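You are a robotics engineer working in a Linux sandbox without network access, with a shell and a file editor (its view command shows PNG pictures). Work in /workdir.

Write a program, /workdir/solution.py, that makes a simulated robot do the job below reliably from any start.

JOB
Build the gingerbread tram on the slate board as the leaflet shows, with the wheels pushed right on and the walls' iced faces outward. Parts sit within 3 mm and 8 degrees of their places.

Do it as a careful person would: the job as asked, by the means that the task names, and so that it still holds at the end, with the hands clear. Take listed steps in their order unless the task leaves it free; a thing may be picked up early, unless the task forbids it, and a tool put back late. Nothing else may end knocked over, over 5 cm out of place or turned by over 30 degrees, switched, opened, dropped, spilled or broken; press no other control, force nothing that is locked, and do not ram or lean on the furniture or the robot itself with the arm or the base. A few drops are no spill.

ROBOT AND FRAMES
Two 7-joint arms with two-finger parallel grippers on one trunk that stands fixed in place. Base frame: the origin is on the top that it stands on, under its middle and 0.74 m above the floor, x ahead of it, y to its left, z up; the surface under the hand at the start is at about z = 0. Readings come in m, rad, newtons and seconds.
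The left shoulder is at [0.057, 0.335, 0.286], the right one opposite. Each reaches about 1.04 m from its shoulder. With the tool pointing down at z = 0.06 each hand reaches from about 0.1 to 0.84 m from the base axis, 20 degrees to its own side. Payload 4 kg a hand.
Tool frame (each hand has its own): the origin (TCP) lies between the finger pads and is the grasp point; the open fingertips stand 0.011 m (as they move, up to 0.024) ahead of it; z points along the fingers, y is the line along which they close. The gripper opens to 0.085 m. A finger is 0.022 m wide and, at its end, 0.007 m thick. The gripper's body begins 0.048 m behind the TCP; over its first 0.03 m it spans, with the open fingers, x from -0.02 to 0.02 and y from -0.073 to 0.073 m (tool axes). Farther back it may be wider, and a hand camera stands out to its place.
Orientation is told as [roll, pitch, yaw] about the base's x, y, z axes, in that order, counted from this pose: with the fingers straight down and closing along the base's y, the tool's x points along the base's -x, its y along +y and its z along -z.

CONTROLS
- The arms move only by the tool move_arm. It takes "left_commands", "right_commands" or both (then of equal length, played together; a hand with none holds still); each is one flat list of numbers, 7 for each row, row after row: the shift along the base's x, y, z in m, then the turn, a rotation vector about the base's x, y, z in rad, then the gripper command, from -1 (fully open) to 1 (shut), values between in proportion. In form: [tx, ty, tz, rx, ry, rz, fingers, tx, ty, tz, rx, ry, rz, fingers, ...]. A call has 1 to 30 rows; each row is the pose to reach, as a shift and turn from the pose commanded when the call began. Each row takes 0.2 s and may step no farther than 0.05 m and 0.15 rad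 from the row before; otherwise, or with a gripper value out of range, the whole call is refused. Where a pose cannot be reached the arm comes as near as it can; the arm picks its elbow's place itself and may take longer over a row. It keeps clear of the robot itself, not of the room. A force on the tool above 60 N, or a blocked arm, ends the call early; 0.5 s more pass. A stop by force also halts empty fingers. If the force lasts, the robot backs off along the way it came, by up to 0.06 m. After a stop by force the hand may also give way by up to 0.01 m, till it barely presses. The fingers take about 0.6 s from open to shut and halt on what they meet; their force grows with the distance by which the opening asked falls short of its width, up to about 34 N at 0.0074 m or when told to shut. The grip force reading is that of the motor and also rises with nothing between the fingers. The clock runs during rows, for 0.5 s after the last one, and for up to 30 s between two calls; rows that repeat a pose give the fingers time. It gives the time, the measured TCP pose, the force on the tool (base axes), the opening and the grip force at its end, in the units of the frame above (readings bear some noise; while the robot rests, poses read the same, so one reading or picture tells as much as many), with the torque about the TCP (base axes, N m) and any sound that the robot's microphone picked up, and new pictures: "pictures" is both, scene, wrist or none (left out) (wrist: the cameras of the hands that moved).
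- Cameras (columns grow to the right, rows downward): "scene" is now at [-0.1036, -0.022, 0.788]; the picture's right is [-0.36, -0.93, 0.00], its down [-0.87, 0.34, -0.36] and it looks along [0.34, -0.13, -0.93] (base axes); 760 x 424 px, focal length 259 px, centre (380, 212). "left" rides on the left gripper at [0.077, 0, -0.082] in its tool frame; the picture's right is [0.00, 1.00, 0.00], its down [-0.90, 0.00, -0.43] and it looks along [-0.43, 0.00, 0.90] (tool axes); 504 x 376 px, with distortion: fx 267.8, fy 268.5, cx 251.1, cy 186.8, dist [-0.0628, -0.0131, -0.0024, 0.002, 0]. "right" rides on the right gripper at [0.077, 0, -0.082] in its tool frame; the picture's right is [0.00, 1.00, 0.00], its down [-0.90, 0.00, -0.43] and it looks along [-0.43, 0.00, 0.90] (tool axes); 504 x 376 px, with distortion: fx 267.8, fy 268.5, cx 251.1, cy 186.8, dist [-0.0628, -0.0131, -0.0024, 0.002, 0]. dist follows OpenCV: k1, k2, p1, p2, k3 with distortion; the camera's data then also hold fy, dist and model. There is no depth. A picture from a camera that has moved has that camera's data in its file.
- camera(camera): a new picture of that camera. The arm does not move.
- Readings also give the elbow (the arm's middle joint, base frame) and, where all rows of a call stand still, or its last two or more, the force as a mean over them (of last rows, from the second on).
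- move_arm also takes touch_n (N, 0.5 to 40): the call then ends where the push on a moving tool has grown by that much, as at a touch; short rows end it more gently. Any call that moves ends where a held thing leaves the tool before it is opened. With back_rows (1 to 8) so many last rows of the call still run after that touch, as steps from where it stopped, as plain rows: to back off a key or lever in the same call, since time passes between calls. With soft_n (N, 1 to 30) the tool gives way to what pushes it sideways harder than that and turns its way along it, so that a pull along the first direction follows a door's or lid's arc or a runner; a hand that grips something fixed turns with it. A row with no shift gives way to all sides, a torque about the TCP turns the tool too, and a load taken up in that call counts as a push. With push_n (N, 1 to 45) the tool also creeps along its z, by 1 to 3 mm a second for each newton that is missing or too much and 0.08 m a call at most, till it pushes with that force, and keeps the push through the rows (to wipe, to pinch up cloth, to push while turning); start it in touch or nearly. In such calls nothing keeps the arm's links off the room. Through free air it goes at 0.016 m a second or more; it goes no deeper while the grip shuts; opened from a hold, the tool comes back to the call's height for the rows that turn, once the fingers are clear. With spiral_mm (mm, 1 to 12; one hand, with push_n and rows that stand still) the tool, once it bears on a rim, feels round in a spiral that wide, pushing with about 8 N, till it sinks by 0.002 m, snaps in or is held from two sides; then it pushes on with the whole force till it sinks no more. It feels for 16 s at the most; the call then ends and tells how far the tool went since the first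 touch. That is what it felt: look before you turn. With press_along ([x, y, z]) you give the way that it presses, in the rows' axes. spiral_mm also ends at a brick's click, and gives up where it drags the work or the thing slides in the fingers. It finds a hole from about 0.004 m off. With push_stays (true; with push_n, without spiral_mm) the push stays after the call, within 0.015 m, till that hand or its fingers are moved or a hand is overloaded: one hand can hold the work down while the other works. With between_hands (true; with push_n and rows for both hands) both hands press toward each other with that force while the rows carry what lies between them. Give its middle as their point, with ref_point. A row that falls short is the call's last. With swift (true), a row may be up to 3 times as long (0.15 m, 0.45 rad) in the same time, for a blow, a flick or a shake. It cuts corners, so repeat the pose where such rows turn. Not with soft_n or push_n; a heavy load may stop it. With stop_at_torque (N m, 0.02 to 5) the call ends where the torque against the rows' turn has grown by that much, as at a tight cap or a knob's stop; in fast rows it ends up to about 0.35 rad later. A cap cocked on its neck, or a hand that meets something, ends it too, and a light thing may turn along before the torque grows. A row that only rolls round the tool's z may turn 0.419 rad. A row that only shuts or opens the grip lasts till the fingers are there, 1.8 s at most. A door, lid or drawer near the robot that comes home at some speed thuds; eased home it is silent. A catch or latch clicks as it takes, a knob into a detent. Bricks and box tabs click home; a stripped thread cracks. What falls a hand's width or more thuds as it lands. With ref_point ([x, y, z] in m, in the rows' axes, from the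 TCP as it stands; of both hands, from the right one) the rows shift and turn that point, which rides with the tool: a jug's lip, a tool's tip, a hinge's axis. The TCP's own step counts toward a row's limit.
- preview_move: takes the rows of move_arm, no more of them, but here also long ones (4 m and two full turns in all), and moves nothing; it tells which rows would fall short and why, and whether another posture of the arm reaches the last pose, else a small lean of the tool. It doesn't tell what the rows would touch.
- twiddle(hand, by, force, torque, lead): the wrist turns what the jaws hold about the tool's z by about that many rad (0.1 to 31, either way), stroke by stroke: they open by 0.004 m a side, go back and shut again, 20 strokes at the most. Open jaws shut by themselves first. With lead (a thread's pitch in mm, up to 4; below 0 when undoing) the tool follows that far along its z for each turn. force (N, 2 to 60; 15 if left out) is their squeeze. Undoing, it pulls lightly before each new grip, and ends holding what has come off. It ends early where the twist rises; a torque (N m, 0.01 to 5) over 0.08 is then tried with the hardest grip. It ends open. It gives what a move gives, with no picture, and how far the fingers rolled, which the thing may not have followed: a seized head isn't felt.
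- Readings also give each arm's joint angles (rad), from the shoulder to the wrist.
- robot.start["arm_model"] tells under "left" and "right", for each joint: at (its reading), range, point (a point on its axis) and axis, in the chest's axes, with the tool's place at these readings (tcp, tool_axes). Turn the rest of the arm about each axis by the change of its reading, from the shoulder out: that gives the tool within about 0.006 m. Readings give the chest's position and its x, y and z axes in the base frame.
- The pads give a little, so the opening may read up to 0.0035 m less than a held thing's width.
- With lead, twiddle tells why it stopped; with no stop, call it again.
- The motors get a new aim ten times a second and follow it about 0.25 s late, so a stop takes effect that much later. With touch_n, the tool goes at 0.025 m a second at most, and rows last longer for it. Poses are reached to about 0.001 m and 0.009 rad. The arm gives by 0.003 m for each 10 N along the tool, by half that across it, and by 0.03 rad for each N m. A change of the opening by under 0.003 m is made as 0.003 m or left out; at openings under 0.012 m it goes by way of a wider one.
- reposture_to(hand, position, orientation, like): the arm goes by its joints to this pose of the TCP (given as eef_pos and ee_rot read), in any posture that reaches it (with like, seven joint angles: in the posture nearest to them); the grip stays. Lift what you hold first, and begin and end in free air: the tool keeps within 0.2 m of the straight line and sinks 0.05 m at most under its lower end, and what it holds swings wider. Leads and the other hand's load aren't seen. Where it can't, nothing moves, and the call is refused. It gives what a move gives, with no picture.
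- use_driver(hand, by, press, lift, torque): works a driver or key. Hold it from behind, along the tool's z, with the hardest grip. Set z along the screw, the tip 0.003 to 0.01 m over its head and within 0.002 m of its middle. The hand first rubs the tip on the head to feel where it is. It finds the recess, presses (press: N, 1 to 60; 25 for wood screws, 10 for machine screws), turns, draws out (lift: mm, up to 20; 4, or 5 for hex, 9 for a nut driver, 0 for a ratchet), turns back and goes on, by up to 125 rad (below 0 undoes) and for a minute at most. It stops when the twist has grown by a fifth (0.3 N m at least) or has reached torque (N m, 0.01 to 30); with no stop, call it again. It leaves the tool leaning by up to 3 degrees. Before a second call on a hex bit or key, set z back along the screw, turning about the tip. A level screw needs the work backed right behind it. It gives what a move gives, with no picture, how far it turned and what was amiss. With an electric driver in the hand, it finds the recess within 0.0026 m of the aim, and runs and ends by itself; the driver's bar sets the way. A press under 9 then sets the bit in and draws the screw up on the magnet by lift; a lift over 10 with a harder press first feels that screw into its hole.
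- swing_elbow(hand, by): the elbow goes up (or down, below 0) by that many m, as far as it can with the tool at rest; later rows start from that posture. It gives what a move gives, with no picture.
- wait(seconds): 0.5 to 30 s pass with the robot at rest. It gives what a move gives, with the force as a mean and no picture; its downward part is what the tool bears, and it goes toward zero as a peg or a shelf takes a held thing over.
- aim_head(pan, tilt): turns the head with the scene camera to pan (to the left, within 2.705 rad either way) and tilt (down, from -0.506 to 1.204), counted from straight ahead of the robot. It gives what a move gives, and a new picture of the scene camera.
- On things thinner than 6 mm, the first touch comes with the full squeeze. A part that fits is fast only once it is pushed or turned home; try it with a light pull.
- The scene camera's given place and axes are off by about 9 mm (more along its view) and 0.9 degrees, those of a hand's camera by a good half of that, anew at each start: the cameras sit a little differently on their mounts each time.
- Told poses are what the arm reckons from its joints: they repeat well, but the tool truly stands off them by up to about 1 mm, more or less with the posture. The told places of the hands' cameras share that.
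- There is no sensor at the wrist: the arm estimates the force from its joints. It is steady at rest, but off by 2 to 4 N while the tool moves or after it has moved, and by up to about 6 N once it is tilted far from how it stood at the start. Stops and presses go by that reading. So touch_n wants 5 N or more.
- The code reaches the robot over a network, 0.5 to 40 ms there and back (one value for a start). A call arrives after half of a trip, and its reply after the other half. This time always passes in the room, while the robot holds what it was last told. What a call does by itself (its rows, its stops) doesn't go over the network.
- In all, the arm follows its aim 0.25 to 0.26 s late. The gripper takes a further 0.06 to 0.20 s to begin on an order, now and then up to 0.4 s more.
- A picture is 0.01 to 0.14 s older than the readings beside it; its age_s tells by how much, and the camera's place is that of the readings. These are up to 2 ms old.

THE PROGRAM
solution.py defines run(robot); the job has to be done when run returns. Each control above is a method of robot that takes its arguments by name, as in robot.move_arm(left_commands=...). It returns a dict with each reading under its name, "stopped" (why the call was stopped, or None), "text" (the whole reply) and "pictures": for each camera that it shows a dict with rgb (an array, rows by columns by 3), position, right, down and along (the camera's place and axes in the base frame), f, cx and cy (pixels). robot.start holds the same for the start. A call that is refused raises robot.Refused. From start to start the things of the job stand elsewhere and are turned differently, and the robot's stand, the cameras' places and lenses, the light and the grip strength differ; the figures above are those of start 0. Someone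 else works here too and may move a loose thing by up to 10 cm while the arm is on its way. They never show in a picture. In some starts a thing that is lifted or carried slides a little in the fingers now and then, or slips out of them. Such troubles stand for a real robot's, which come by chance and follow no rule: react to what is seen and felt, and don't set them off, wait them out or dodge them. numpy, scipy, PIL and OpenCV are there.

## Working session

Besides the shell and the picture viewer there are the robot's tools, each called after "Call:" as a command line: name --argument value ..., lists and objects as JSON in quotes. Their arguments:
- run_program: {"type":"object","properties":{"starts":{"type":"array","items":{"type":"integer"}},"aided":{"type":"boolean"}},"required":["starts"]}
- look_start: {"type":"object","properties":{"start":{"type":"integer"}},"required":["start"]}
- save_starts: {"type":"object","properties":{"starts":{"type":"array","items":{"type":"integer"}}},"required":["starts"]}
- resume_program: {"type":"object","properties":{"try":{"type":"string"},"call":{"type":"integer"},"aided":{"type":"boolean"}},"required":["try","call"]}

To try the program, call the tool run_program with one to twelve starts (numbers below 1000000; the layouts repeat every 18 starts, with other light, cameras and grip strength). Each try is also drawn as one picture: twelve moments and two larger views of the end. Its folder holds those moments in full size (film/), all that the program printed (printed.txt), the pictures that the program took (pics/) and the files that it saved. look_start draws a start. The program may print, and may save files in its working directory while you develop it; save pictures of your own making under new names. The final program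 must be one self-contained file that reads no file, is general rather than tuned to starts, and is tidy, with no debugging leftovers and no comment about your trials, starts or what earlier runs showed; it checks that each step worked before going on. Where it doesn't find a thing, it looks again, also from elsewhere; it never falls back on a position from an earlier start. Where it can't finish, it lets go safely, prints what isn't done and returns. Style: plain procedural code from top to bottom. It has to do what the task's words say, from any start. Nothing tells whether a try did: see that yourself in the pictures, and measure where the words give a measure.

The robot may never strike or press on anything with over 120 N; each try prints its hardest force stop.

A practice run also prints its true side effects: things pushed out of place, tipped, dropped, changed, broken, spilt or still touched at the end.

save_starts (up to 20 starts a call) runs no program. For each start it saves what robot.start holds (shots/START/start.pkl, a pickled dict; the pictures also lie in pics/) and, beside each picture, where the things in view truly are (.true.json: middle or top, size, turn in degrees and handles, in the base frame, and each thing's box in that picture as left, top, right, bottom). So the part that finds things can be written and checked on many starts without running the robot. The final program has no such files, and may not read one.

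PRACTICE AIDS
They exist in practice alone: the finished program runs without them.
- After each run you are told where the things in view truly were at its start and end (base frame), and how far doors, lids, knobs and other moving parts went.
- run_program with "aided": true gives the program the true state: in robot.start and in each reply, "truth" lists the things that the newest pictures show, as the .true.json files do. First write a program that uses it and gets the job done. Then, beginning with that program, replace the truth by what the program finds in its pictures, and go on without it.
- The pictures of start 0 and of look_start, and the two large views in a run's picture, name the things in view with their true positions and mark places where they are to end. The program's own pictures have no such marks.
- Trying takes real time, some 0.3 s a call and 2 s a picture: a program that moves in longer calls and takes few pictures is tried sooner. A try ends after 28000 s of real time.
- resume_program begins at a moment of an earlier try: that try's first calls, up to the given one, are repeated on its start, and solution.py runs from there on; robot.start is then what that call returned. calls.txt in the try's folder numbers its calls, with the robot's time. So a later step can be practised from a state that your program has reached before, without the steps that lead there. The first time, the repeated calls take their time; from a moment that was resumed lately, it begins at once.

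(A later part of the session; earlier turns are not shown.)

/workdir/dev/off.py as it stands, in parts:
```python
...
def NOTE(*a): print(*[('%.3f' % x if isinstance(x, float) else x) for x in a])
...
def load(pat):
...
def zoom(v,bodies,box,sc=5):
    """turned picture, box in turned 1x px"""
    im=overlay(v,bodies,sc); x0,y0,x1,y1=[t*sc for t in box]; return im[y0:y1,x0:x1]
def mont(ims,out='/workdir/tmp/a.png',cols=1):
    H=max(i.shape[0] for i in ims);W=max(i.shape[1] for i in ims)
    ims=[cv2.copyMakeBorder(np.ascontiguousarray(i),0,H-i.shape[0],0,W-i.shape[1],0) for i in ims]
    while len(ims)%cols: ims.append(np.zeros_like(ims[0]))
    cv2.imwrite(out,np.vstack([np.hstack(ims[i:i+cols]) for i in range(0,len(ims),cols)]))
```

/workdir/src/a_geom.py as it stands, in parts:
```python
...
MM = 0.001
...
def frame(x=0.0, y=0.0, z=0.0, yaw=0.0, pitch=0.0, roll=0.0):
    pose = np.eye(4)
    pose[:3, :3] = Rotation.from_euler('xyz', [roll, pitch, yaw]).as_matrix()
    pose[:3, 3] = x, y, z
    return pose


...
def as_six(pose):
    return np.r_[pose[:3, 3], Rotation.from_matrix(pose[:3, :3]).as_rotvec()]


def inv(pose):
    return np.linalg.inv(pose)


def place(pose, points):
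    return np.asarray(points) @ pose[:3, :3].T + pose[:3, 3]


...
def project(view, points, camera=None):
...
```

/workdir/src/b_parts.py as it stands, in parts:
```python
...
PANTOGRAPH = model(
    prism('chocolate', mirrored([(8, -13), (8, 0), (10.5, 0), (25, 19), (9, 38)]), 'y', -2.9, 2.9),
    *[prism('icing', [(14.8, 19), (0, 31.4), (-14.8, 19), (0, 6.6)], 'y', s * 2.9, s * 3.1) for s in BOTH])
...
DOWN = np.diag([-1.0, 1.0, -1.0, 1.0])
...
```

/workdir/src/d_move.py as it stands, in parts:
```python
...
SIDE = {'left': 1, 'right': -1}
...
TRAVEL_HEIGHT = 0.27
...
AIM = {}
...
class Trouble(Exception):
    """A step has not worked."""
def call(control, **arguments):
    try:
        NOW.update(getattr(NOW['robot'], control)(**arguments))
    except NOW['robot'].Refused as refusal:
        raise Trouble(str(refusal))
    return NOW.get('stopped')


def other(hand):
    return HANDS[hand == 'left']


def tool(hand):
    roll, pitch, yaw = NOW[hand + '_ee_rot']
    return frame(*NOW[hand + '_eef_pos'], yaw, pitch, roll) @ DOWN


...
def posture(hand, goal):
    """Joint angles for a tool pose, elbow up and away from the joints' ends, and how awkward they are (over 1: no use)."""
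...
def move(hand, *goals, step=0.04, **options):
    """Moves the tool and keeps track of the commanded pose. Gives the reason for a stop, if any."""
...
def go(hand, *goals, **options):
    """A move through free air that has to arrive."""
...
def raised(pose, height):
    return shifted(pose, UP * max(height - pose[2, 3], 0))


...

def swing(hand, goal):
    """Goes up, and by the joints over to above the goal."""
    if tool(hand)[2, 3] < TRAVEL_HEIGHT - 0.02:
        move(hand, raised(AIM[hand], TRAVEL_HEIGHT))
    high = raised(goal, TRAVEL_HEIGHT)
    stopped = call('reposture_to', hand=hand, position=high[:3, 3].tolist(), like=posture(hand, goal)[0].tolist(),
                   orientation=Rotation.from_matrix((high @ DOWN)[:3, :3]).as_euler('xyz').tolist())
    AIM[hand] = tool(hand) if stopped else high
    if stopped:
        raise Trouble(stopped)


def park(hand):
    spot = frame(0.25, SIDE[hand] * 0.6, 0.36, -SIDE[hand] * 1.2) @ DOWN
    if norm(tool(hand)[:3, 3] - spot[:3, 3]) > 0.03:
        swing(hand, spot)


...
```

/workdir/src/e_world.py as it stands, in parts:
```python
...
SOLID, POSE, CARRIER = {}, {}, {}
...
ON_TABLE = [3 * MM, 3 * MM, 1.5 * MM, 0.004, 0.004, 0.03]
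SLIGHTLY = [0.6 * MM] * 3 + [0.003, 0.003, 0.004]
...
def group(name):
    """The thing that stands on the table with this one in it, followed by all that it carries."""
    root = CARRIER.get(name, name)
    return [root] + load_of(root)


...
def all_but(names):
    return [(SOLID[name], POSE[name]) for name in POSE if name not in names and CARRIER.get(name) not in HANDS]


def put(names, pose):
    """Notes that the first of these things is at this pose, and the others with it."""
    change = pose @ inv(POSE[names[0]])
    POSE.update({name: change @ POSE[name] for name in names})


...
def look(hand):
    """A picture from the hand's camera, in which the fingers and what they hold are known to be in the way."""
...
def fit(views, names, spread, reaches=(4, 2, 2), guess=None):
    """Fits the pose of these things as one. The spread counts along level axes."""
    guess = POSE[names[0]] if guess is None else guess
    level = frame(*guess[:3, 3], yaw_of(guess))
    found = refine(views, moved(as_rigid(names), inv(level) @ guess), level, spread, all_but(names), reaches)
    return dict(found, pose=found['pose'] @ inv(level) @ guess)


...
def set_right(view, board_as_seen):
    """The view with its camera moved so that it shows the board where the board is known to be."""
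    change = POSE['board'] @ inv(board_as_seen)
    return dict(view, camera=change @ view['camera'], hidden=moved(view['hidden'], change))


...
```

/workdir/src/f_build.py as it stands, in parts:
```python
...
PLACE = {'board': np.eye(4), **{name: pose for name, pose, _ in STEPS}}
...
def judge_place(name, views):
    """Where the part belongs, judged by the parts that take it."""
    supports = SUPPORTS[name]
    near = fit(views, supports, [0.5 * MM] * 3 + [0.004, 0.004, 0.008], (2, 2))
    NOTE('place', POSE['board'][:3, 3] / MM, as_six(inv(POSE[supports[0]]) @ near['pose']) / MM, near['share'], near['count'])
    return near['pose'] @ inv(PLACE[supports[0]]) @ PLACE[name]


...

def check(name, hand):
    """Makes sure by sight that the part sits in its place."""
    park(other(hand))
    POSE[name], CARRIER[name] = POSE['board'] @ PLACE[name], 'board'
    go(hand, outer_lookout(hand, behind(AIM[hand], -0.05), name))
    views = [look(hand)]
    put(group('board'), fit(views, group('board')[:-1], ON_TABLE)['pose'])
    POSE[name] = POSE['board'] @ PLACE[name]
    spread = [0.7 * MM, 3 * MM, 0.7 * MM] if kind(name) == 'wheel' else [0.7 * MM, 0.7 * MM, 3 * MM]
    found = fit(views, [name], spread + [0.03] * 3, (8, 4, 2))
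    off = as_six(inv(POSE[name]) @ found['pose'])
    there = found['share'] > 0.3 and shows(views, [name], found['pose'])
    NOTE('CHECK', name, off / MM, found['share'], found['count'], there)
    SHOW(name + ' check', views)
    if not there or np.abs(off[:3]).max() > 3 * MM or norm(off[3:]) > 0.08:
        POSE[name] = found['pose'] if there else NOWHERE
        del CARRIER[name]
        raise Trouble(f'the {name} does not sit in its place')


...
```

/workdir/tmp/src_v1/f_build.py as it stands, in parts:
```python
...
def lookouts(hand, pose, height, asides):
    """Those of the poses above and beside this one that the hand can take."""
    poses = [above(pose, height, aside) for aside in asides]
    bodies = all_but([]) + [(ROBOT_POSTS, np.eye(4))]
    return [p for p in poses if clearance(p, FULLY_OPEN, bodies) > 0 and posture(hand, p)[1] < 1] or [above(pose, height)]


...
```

Call:
run_program --starts '[2,4,5]'

```text
start 2: the program ran to its end; ended at 977 s after 505 calls; force stops 0; side effects: none; picture: runs/029_start2/film.png
truly, at the start (base frame, m): slate board middle [0.391, -0.077, 0.03], turned 132.0 degrees; chocolate wheel middle [0.23, 0.17, 0.02], turned -72.0 degrees; chocolate wheel middle [0.278, 0.185, 0.02], turned -72.0 degrees; chocolate wheel middle [0.251, 0.103, 0.02], turned -72.0 degrees; chocolate wheel middle [0.299, 0.118, 0.02], turned -72.0 degrees; gingerbread floor middle [0.192, -0.284, 0.012], turned -101.0 degrees; gingerbread end wall middle [0.409, 0.276, 0.053], turned -97.0 degrees; gingerbread end wall middle [0.394, 0.156, 0.053], turned -97.0 degrees; gingerbread side wall middle [0.482, -0.358, 0.036], turned -75.0 degrees; gingerbread side wall middle [0.533, -0.345, 0.036], turned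 -75.0 degrees; gingerbread roof middle [0.37, -0.445, 0.01], turned -90.0 degrees; marzipan sign middle [0.502, 0.097, 0.009], turned 126.0 degrees; marzipan sign middle [0.147, -0.024, 0.009], turned 49.0 degrees; chocolate pantograph middle [0.25, 0.34, 0.033], turned -53.0 degrees; biscuit holder middle [0.507, -0.352, 0.01], turned -75.0 degrees; leaflet middle [0.657, 0.027, 0.133], turned -82.0 degrees
truly, at the end (base frame, m): slate board middle [0.391, -0.077, 0.03], turned 132.0 degrees; chocolate wheel middle [0.384, -0.04, 0.031], turned -48.0 degrees; chocolate wheel middle [0.397, -0.114, 0.03], turned -48.0 degrees; chocolate wheel middle [0.427, -0.088, 0.03], turned -48.0 degrees; gingerbread floor middle [0.391, -0.077, 0.058], turned 132.0 degrees; gingerbread end wall middle [0.344, -0.024, 0.087], turned -138.0 degrees; gingerbread end wall middle [0.438, -0.129, 0.087], turned 42.0 degrees; gingerbread side wall middle [0.374, -0.092, 0.086], turned -48.0 degrees; gingerbread side wall middle [0.408, -0.061, 0.086], turned 132.0 degrees; gingerbread roof middle [0.391, -0.076, 0.126], turned 132.0 degrees; marzipan sign middle [0.437, -0.128, 0.131], turned -138.0 degrees; marzipan sign middle [0.345, -0.024, 0.131], turned -138.0 degrees; chocolate pantograph middle [0.392, -0.075, 0.149], turned 132.0 degrees; biscuit holder middle [0.25, 0.34, 0.01], turned -53.0 degrees
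Trying the pantograph again: it found no way there; nothing moved
Trying the pantograph again: it found no way there; nothing moved
Trying the pantograph again: it found no way there; nothing moved
The tram is built.

start 4: the program ran to its end; ended at 934 s after 496 calls; force stops 0; side effects: none; picture: runs/029_start4/film.png
truly, at the start (base frame, m): slate board middle [0.379, 0.029, 0.03], turned -86.0 degrees; chocolate wheel middle [0.281, 0.298, 0.02], turned -113.0 degrees; chocolate wheel middle [0.327, 0.279, 0.02], turned -113.0 degrees; chocolate wheel middle [0.254, 0.233, 0.02], turned -113.0 degrees; chocolate wheel middle [0.3, 0.214, 0.02], turned -113.0 degrees; gingerbread floor middle [0.177, -0.216, 0.012], turned 11.0 degrees; gingerbread end wall middle [0.43, 0.378, 0.053], turned -104.0 degrees; gingerbread end wall middle [0.401, 0.262, 0.053], turned -104.0 degrees; gingerbread side wall middle [0.418, -0.246, 0.036], turned -87.0 degrees; gingerbread side wall middle [0.47, -0.243, 0.036], turned -87.0 degrees; gingerbread roof middle [0.345, -0.241, 0.01], turned -95.0 degrees; marzipan sign middle [0.199, 0.158, 0.009], turned 90.0 degrees; marzipan sign middle [0.214, 0.101, 0.009], turned -117.0 degrees; chocolate pantograph middle [0.214, 0.406, 0.033], turned -108.0 degrees; biscuit holder middle [0.415, 0.32, 0.011], turned -104.0 degrees; biscuit holder middle [0.291, 0.256, 0.006], turned -113.0 degrees
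truly, at the end (base frame, m): slate board middle [0.379, 0.029, 0.03], turned -86.0 degrees; chocolate wheel middle [0.357, 0.06, 0.03], turned -86.0 degrees; chocolate wheel middle [0.362, -0.004, 0.03], turned -86.0 degrees; gingerbread floor middle [0.379, 0.03, 0.058], turned -86.0 degrees; gingerbread end wall middle [0.374, 0.1, 0.087], turned -176.0 degrees; gingerbread end wall middle [0.384, -0.04, 0.087], turned 4.0 degrees; gingerbread side wall middle [0.356, 0.029, 0.086], turned -86.0 degrees; gingerbread side wall middle [0.402, 0.032, 0.086], turned 94.0 degrees; gingerbread roof middle [0.38, 0.03, 0.126], turned 94.0 degrees; marzipan sign middle [0.375, 0.1, 0.131], turned 4.0 degrees; marzipan sign middle [0.384, -0.04, 0.131], turned 4.0 degrees; chocolate pantograph middle [0.38, 0.03, 0.149], turned -86.0 degrees; biscuit holder middle [0.214, 0.406, 0.01], turned -108.0 degrees
Trying the pantograph again: the pantograph does not sit in its place
The tram is built.

start 5: the program ran to its end; ended at 927 s after 457 calls; force stops 0; side effects: none; picture: runs/029_start5/film.png
truly, at the start (base frame, m): slate board middle [0.352, -0.162, 0.03], turned 9.0 degrees; chocolate wheel middle [0.211, 0.14, 0.02], turned -90.0 degrees; chocolate wheel middle [0.261, 0.141, 0.02], turned -90.0 degrees; chocolate wheel middle [0.211, 0.07, 0.02], turned -90.0 degrees; chocolate wheel middle [0.261, 0.071, 0.02], turned -90.0 degrees; gingerbread floor middle [0.091, -0.177, 0.012], turned -100.0 degrees; gingerbread end wall middle [0.406, 0.187, 0.053], turned -93.0 degrees; gingerbread end wall middle [0.4, 0.067, 0.053], turned -93.0 degrees; gingerbread side wall middle [0.506, -0.384, 0.036], turned -90.0 degrees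; gingerbread side wall middle [0.558, -0.383, 0.036], turned -90.0 degrees; gingerbread roof middle [0.334, -0.403, 0.01], turned -107.0 degrees; marzipan sign middle [0.2, 0.256, 0.009], turned -141.0 degrees; marzipan sign middle [0.479, 0.024, 0.009], turned 79.0 degrees; chocolate pantograph middle [0.323, 0.124, 0.033], turned -97.0 degrees; biscuit holder middle [0.532, -0.383, 0.01], turned -90.0 degrees; biscuit holder middle [0.403, 0.127, 0.011], turned -93.0 degrees
truly, at the end (base frame, m): slate board middle [0.352, -0.162, 0.03], turned 9.0 degrees; chocolate wheel middle [0.387, -0.176, 0.03], turned -171.0 degrees; chocolate wheel middle [0.324, -0.186, 0.03], turned -171.0 degrees; gingerbread floor middle [0.352, -0.161, 0.058], turned -171.0 degrees; gingerbread end wall middle [0.421, -0.15, 0.087], turned 99.0 degrees; gingerbread end wall middle [0.283, -0.173, 0.087], turned -81.0 degrees; gingerbread side wall middle [0.348, -0.139, 0.086], turned -171.0 degrees; gingerbread side wall middle [0.355, -0.184, 0.086], turned 10.0 degrees; gingerbread roof middle [0.352, -0.162, 0.126], turned 9.0 degrees; marzipan sign middle [0.421, -0.151, 0.131], turned -81.0 degrees; marzipan sign middle [0.282, -0.173, 0.131], turned -81.0 degrees; chocolate pantograph middle [0.352, -0.162, 0.149], turned 9.0 degrees; toothpick cup middle [0.26, 0.795, 0.031], turned -90.0 degrees
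The tram is built.
```

```bash
cd /workdir && cat > dev/rep.sh <<'EOF'
#!/bin/bash
# dev/rep.sh NNN : short report of a batch
for d in /workdir/runs/$1_start*; do echo "== $(basename $d)"; grep -E "TROUBLE|SLID|CHECK|short|fallen|stray" $d/log.txt | cut -c1-190; done
EOF
chmod +x dev/rep.sh; dev/rep.sh 029
```

```text
== 029_start2
[92 258/137] CHECK wheel 1 [ 0.26  0.15 -0.18  0.66 -2.12 -0.54] 0.600 15 True
[124 316/173] CHECK wheel 2 [  0.07  -0.12  -0.09 -16.65  -1.41  -3.5 ] 0.680 17 True
[153 360/206] CHECK wheel 3 [ 0.21 -0.02 -0.03  4.7   0.96  2.56] 0.455 10 True
[183 402/237] CHECK wheel 4 [ 0.11  0.37 -0.06 -0.2  -0.49 -0.46] 0.450 9 True
[213 446/269] CHECK floor [ 0.33 -0.06  0.67 -6.79 -0.1   4.43] 0.954 459 True
[235 483/301] SLID end wall 1 [ 0.8  -0.88 -1.09  3.06  9.62  0.35] 0.777 87 0.594 2
[245 499/314] CHECK end wall 1 [-0.17 -0.44 -1.09  1.78  1.12  7.65] 0.880 110 True
[292 580/369] CHECK end wall 2 [ 0.01 -0.13 -0.8   3.68 -0.81 -1.12] 0.923 144 True
[327 639/414] CHECK side wall 1 [ 0.12 -0.37 -0.33  5.06  9.97 -4.26] 1.000 181 True
[359 699/463] CHECK side wall 2 [-0.03 -0.06  0.39 16.05  0.59 -5.72] 0.908 188 True
[387 752/505] CHECK roof [ 0.28 -0.09  0.53 -5.85 -1.64  1.81] 0.996 543 True
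[417 811/548] CHECK sign 1 [-0.06  0.39  1.07  3.54 -0.53  8.12] 0.867 72 True
[446 869/591] CHECK sign 2 [ 0.19 -0.2  -0.12 -5.62  7.67 -1.5 ] 0.725 66 True
[460 899/610] TROUBLE pantograph it found no way there; nothing moved
[462 899/611] TROUBLE pantograph it found no way there; nothing moved
[464 899/612] TROUBLE pantograph it found no way there; nothing moved
[493 951/652] SLID pantograph [  2.71  -0.03  -2.13  -2.19 -24.42  -0.49] 0.804 41 0.642 2
[503 968/668] CHECK pantograph [ -0.07  -1.18  -0.39 -18.12  -0.74  -0.41] 0.790 64 True
== 029_start4
[83 220/121] CHECK wheel 1 [ 0.41  0.15 -0.23  6.31  3.46  9.49] 0.667 16 True
[112 257/146] CHECK wheel 2 [ 0.02  0.13 -0.06  8.6   1.89  8.75] 0.720 18 True
[141 308/180] CHECK wheel 3 [ 0.04  0.26 -0.04 -1.55 -0.24 -0.16] 0.478 11 True
[174 364/216] CHECK wheel 4 [ -0.02   0.06  -0.03 -13.88  -0.66  -0.14] 0.400 10 True
[203 412/249] CHECK floor [ 0.04 -0.01  0.79 -4.11 -4.49  1.3 ] 0.898 458 True
[231 461/281] CHECK end wall 1 [-0.41  0.28 -1.42  6.08  2.18 -1.36] 0.957 177 True
[263 518/328] CHECK end wall 2 [  0.15  -0.39  -1.58  -5.7   -4.29 -14.34] 0.862 106 True
[300 579/376] CHECK side wall 1 [ 0.91 -0.4   0.18 -4.45  8.23 -4.64] 1.000 215 True
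[335 639/425] CHECK side wall 2 [  0.26  -0.16  -0.34  10.81   9.95 -10.44] 1.000 226 True
[363 692/472] CHECK roof [ 0.55  0.11  1.   -4.92 -3.92 -2.79] 1.000 550 True
[393 736/509] CHECK sign 1 [ 0.04 -0.06  1.07  3.34 -5.96 -1.41] 0.938 76 True
[422 784/549] CHECK sign 2 [  0.3   -0.6    0.14 -16.21   5.99   0.46] 0.809 72 True
[444 826/580] SLID pantograph [  1.3    0.45  -2.05  -0.47 -31.06  -0.02] 0.941 32 0.781 2
[458 848/598] CHECK pantograph [ 0.   -1.41 -3.37 -6.95  0.42 10.65] 0.891 82 True
[458 848/598] TROUBLE pantograph the pantograph does not sit in its place
[495 928/653] CHECK pantograph [ -0.44  -0.97  -2.27  -6.39 -23.9    6.4 ] 0.885 69 True
== 029_start5
[85 243/129] CHECK wheel 1 [ 0.34  0.34 -0.11  2.86 -0.08 -1.8 ] 0.667 18 True
[114 293/158] CHECK wheel 2 [ 0.12 -0.09 -0.04  5.   -0.01 -3.19] 0.567 17 True
[143 335/186] CHECK wheel 3 [ 0.09  0.17  0.    6.37  0.09 -9.15] 0.464 13 True
[174 384/216] CHECK wheel 4 [ 0.25  0.36 -0.15 10.36  2.29 10.46] 0.719 23 True
[207 447/256] CHECK floor [ 0.38  0.01  1.01 -2.58 -3.97  1.92] 0.951 490 True
[238 510/292] CHECK end wall 1 [-0.21  0.22 -0.78  4.69 -2.81 -0.92] 0.904 236 True
[268 558/323] CHECK end wall 2 [-0.29  0.13 -1.01  2.17 -1.63  4.6 ] 0.602 148 True
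[304 634/375] CHECK side wall 1 [ -0.6    0.46  -0.17  12.37 -10.3    4.21] 0.995 218 True
[339 698/424] CHECK side wall 2 [-0.31 -0.66 -0.66  3.36 -5.57 11.13] 0.961 172 True
[367 755/467] CHECK roof [-0.03 -0.02  0.5   9.56 -1.01 -1.82] 0.990 583 True
[395 802/505] CHECK sign 1 [-0.1   0.22 -0.02  8.15  4.8   0.5 ] 0.964 80 True
[424 852/542] CHECK sign 2 [ -0.64   0.27   0.06   9.39 -18.97  -8.47] 0.395 32 True
[456 917/590] CHECK pantograph [  0.05  -1.53  -1.49  12.    32.51 -15.4 ] 0.733 63 True
```

View /workdir/runs/029_start4/film.png

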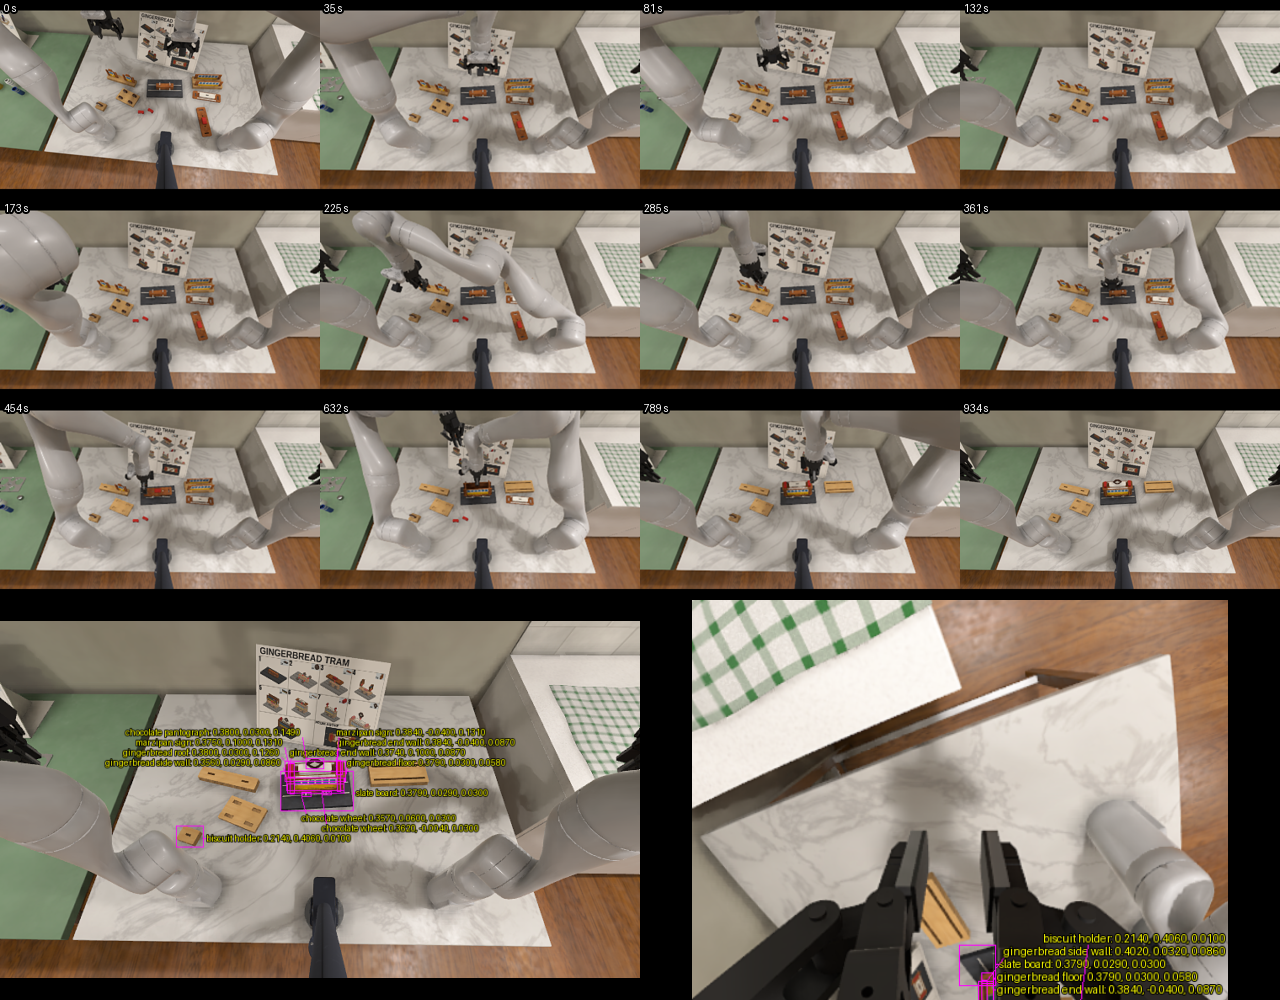

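```bash
cd /workdir
sed -n '/CHECK sign 2/,$p' runs/029_start2/log.txt | cut -c1-200; sed -n 455,470p runs/029_start2/calls.txt | cut -c1-300; ls runs/029_start4/*panto*jpg
```

```text
[446 869/591] CHECK sign 2 [ 0.19 -0.2  -0.12 -5.62  7.67 -1.5 ] 0.725 66 True
[446 869/596] grip ('right', 0, 1, 15, 180) 1.475 2 [ 3.62  0.   37.49]
[452 889/604]   spot pantograph holder [  1.39   0.27  -0.34 -10.78   2.34   2.73] 0.954 209
[452 889/604]   shows pantograph holder 0.985
[454 891/605] part pantograph [ 0.16 -0.   -0.33  1.2   2.9   0.69] 0.956 153 z 0.023
[457 895/607] width 5.100 37.700 [0.5, 1.0, 1.4]
[460 899/610] TROUBLE pantograph it found no way there; nothing moved
[462 899/611] TROUBLE pantograph it found no way there; nothing moved
[464 899/612] TROUBLE pantograph it found no way there; nothing moved
[471 909/621] grip ('right', 0, 0, 15, 180) 1.464 2 [ 3.62  0.   37.49]
[476 918/625]   spot pantograph [ -1.69   0.91  -1.73   3.9    1.72 -31.26] 0.912 73
[476 918/625]   shows pantograph 0.911
[478 919/626] part pantograph [ 0.42  0.19  0.71 24.4   2.38  5.64] 0.675 108 z 19.431
[481 924/628] width 4.800 14.000 [2.2, 1.0, 1.5]
[487 940/640] held pantograph [ 1.04  0.34  0.94 -0.01  6.59  0.2 ] 0.621 18 0.621 1
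[487 940/641]   spot board [ 1.36  0.47 -1.3   2.61  1.15  4.08] 0.960 985
[487 940/641]   shows board 0.971
[489 943/644] place [389.33 -75.38  -0.08] [ 0.05 -0.04 -0.02 -2.41 -0.2  -0.44] 0.971 1109
[493 951/652] across [-0.77  0.79 -0.21  0.06  1.09 -1.7 ] 0.927 638
[493 951/652] SLID pantograph [  2.71  -0.03  -2.13  -2.19 -24.42  -0.49] 0.804 41 0.642 2
[493 951/653] place [389.53 -75.04  -0.04] [ 0.03 -0.03  0.01 -1.97 -0.22 -0.31] 0.962 1538
[495 956/656] pushed [-0.15  0.15  4.7 ] [1.4, 0.1, 0.1]
[497 956/659] across [-0.65  0.63 -0.29 -0.04  1.4  -1.25] 0.911 622
[497 956/659] held pantograph [ 0.02 -0.52 -0.26  0.86  1.82  0.04] 0.892 33 0.892 2
[497 956/659] place [389.4  -75.19   0.01] [ 0.03 -0.02  0.01 -2.13 -0.31 -0.37] 0.968 1527
[497 956/659] caught pantograph [4.89 4.89] [0.46 0.46] 0.003
[498 960/663] pushed [ 0.35 -0.21  0.6 ] [1.1, -1.4, 6.6]
[503 968/668]   shows pantograph 0.853
[503 968/668] CHECK pantograph [ -0.07  -1.18  -0.39 -18.12  -0.74  -0.41] 0.790 64 True
455 891.8 s move_arm
456 894.1 s move_arm
457 895.3 s move_arm
458 897.4 s move_arm
459 899.2 s move_arm
460 899.3 s camera
461 899.5 s camera
462 899.6 s camera
463 900.5 s reposture_to
464 900.5 s preview_move
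465 902.2 s move_arm
466 906.4 s move_arm
467 907.5 s move_arm
468 909.0 s move_arm
469 914.8 s move_arm
470 916.4 s reposture_to
runs/029_start4/s429_pantograph_pick.jpg
runs/029_start4/s444_pantograph_place.jpg
runs/029_start4/s452_pantograph_place.jpg
runs/029_start4/s458_pantograph_check.jpg
runs/029_start4/s459_pantograph_trouble.jpg
runs/029_start4/s468_pantograph_pick.jpg
runs/029_start4/s483_pantograph_place.jpg
runs/029_start4/s489_pantograph_place.jpg
runs/029_start4/s495_pantograph_check.jpg
```

```bash
cd /workdir && grep -h "width" runs/029_start*/log.txt | awk '{print $4, $5}' | sort -n | tr '\n' ';'; cat > tmp/p1.py <<'EOF'
exec(open('/workdir/dev/off.py').read())
ims=[]
for pat in ('029_start4/s458','029_start4/s495','029_start5/s456','029_start2/s503'):
    v=load(pat)[0]
    P=POSE['board']@PLACE['pantograph']
    c=project(v,place(P,[[0,0,0.019]]))[0]; c=np.array([503,375])-c
    box=[int(c[0]-45),int(c[1]-35),int(c[0]+45),int(c[1]+35)]
    ims.append(zoom(v,all_but(['pantograph'])+[(PANTOGRAPH,P)],box,6))
    print(place(inv(P),v['camera'][:3,3])/MM)
mont(ims,cols=2)
EOF
python tmp/p1.py
```

```text
4.800 14.000;4.800 37.400;5.100 37.700;5.300 28.900;5.300 29.200;5.700 26.400;5.700 26.800;5.700 26.800;5.700 26.800;5.900 10.600;6.000 10.600;6.100 13.300;6.100 15.000;26.400 11.800;26.400 12.100;26.400 9.800;26.500 10.200;26.500 10.900;26.500 11.200;26.500 11.700;26.500 11.800;26.500 11.900;26.800 10.100;26.800 11.200;26.900 11.700;29.100 16.500;29.200 16.100;29.300 15.300;33.200 11.600;33.200 12.100;33.300 13.200;33.300 13.300;33.300 14.400;33.300 14.500;39.100 14.800;39.200 14.100;39.300 12.700;72.800 10.300;72.800 10.500;72.800 10.700;72.800 11.300;[-20.9   62.74 210.08]
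[ 79.69  63.76 201.93]
[-76.41  64.29 190.34]
[118.68  63.51 177.67]
```

View /workdir/tmp/a.png

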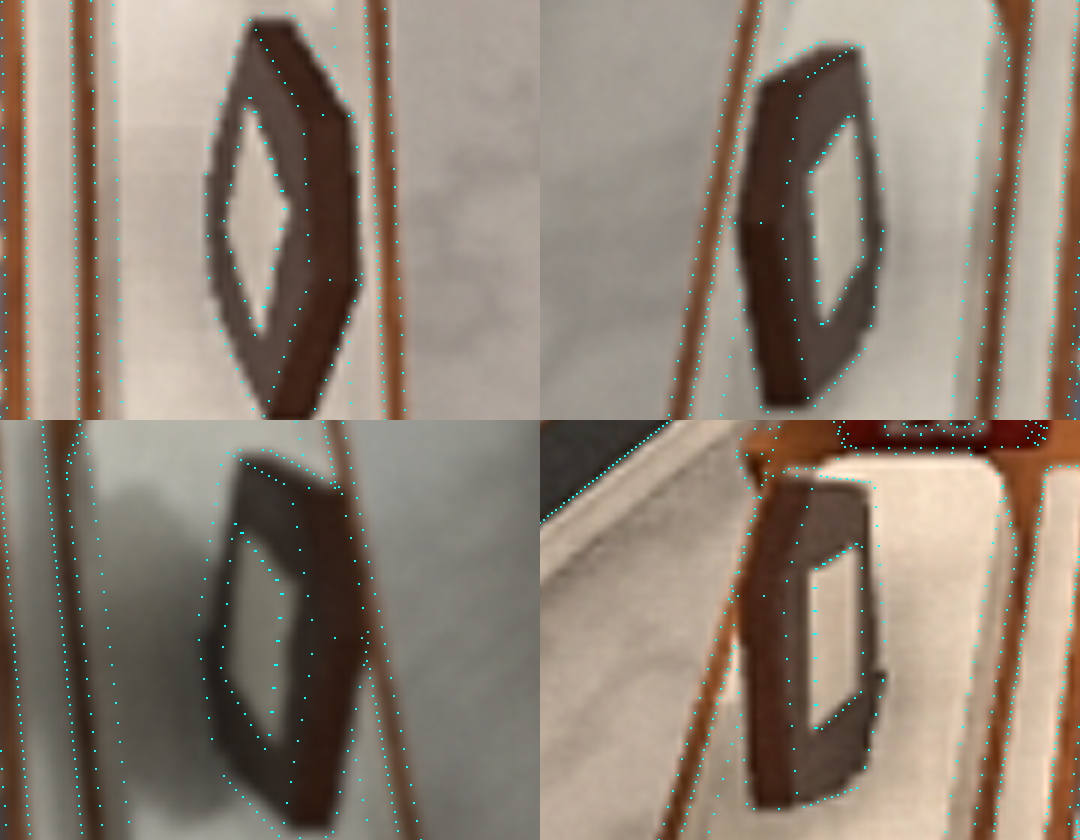

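```bash
cd /workdir && python - <<'EOF'
import re
s=open('src/d_move.py').read()
old=s[s.index('def swing(hand, goal):'):s.index('def park(hand):')]
new='''def reposture(hand, goal):
    high = raised(goal, TRAVEL_HEIGHT)
    stopped = call('reposture_to', hand=hand, position=high[:3, 3].tolist(), like=posture(hand, goal)[0].tolist(),
                   orientation=Rotation.from_matrix((high @ DOWN)[:3, :3]).as_euler('xyz').tolist())
    AIM[hand] = tool(hand) if stopped else high
    if stopped:
        raise Trouble(stopped)


def swing(hand, goal):
    """Goes up, and by the joints over to above the goal; if need be, by way of a pose in front of the shoulder."""
    if tool(hand)[2, 3] < TRAVEL_HEIGHT - 0.02:
        move(hand, raised(AIM[hand], TRAVEL_HEIGHT))
    try:
        reposture(hand, goal)
    except Trouble:
        NOTE('detour')
        reposture(hand, frame(0.4, SIDE[hand] * 0.2, 0.36, -SIDE[hand] * 0.5) @ DOWN)
        reposture(hand, goal)


'''
s=s.replace(old,new); open('src/d_move.py','w').write(s)

s=open('src/f_build.py').read()
old=s[s.index('def check(name, hand):'):s.index('    spread = [0.7 * MM, 3 * MM')]
new='''def check(name, hand):
    """Makes sure by sight that the part sits in its place."""
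    park(other(hand))
    tram, views = group('board'), []
    POSE[name], CARRIER[name] = POSE['board'] @ PLACE[name], 'board'
    for pose in lookouts(hand, AIM[hand], 0.03, (0.07, -0.07)):
        go(hand, pose)
        views.append(look(hand))
    put([*tram, name], fit(views, tram, ON_TABLE)['pose'])
    views = [set_right(view, fit([view], tram, SLIGHTLY, (2, 2))['pose']) for view in views]
    goal = judge_place(name, views)
'''
s=s.replace(old,new)
s=s.replace("""    found = fit(views, [name], spread + [0.03] * 3, (8, 4, 2))
    off = as_six(inv(POSE[name]) @ found['pose'])""","""    found = fit(views, [name], spread + [0.03] * 3, (8, 4, 2), goal)
    off = as_six(inv(goal) @ found['pose'])""")
open('src/f_build.py','w').write(s)
EOF
dev/build.sh
```

```text
1533 solution.py
```

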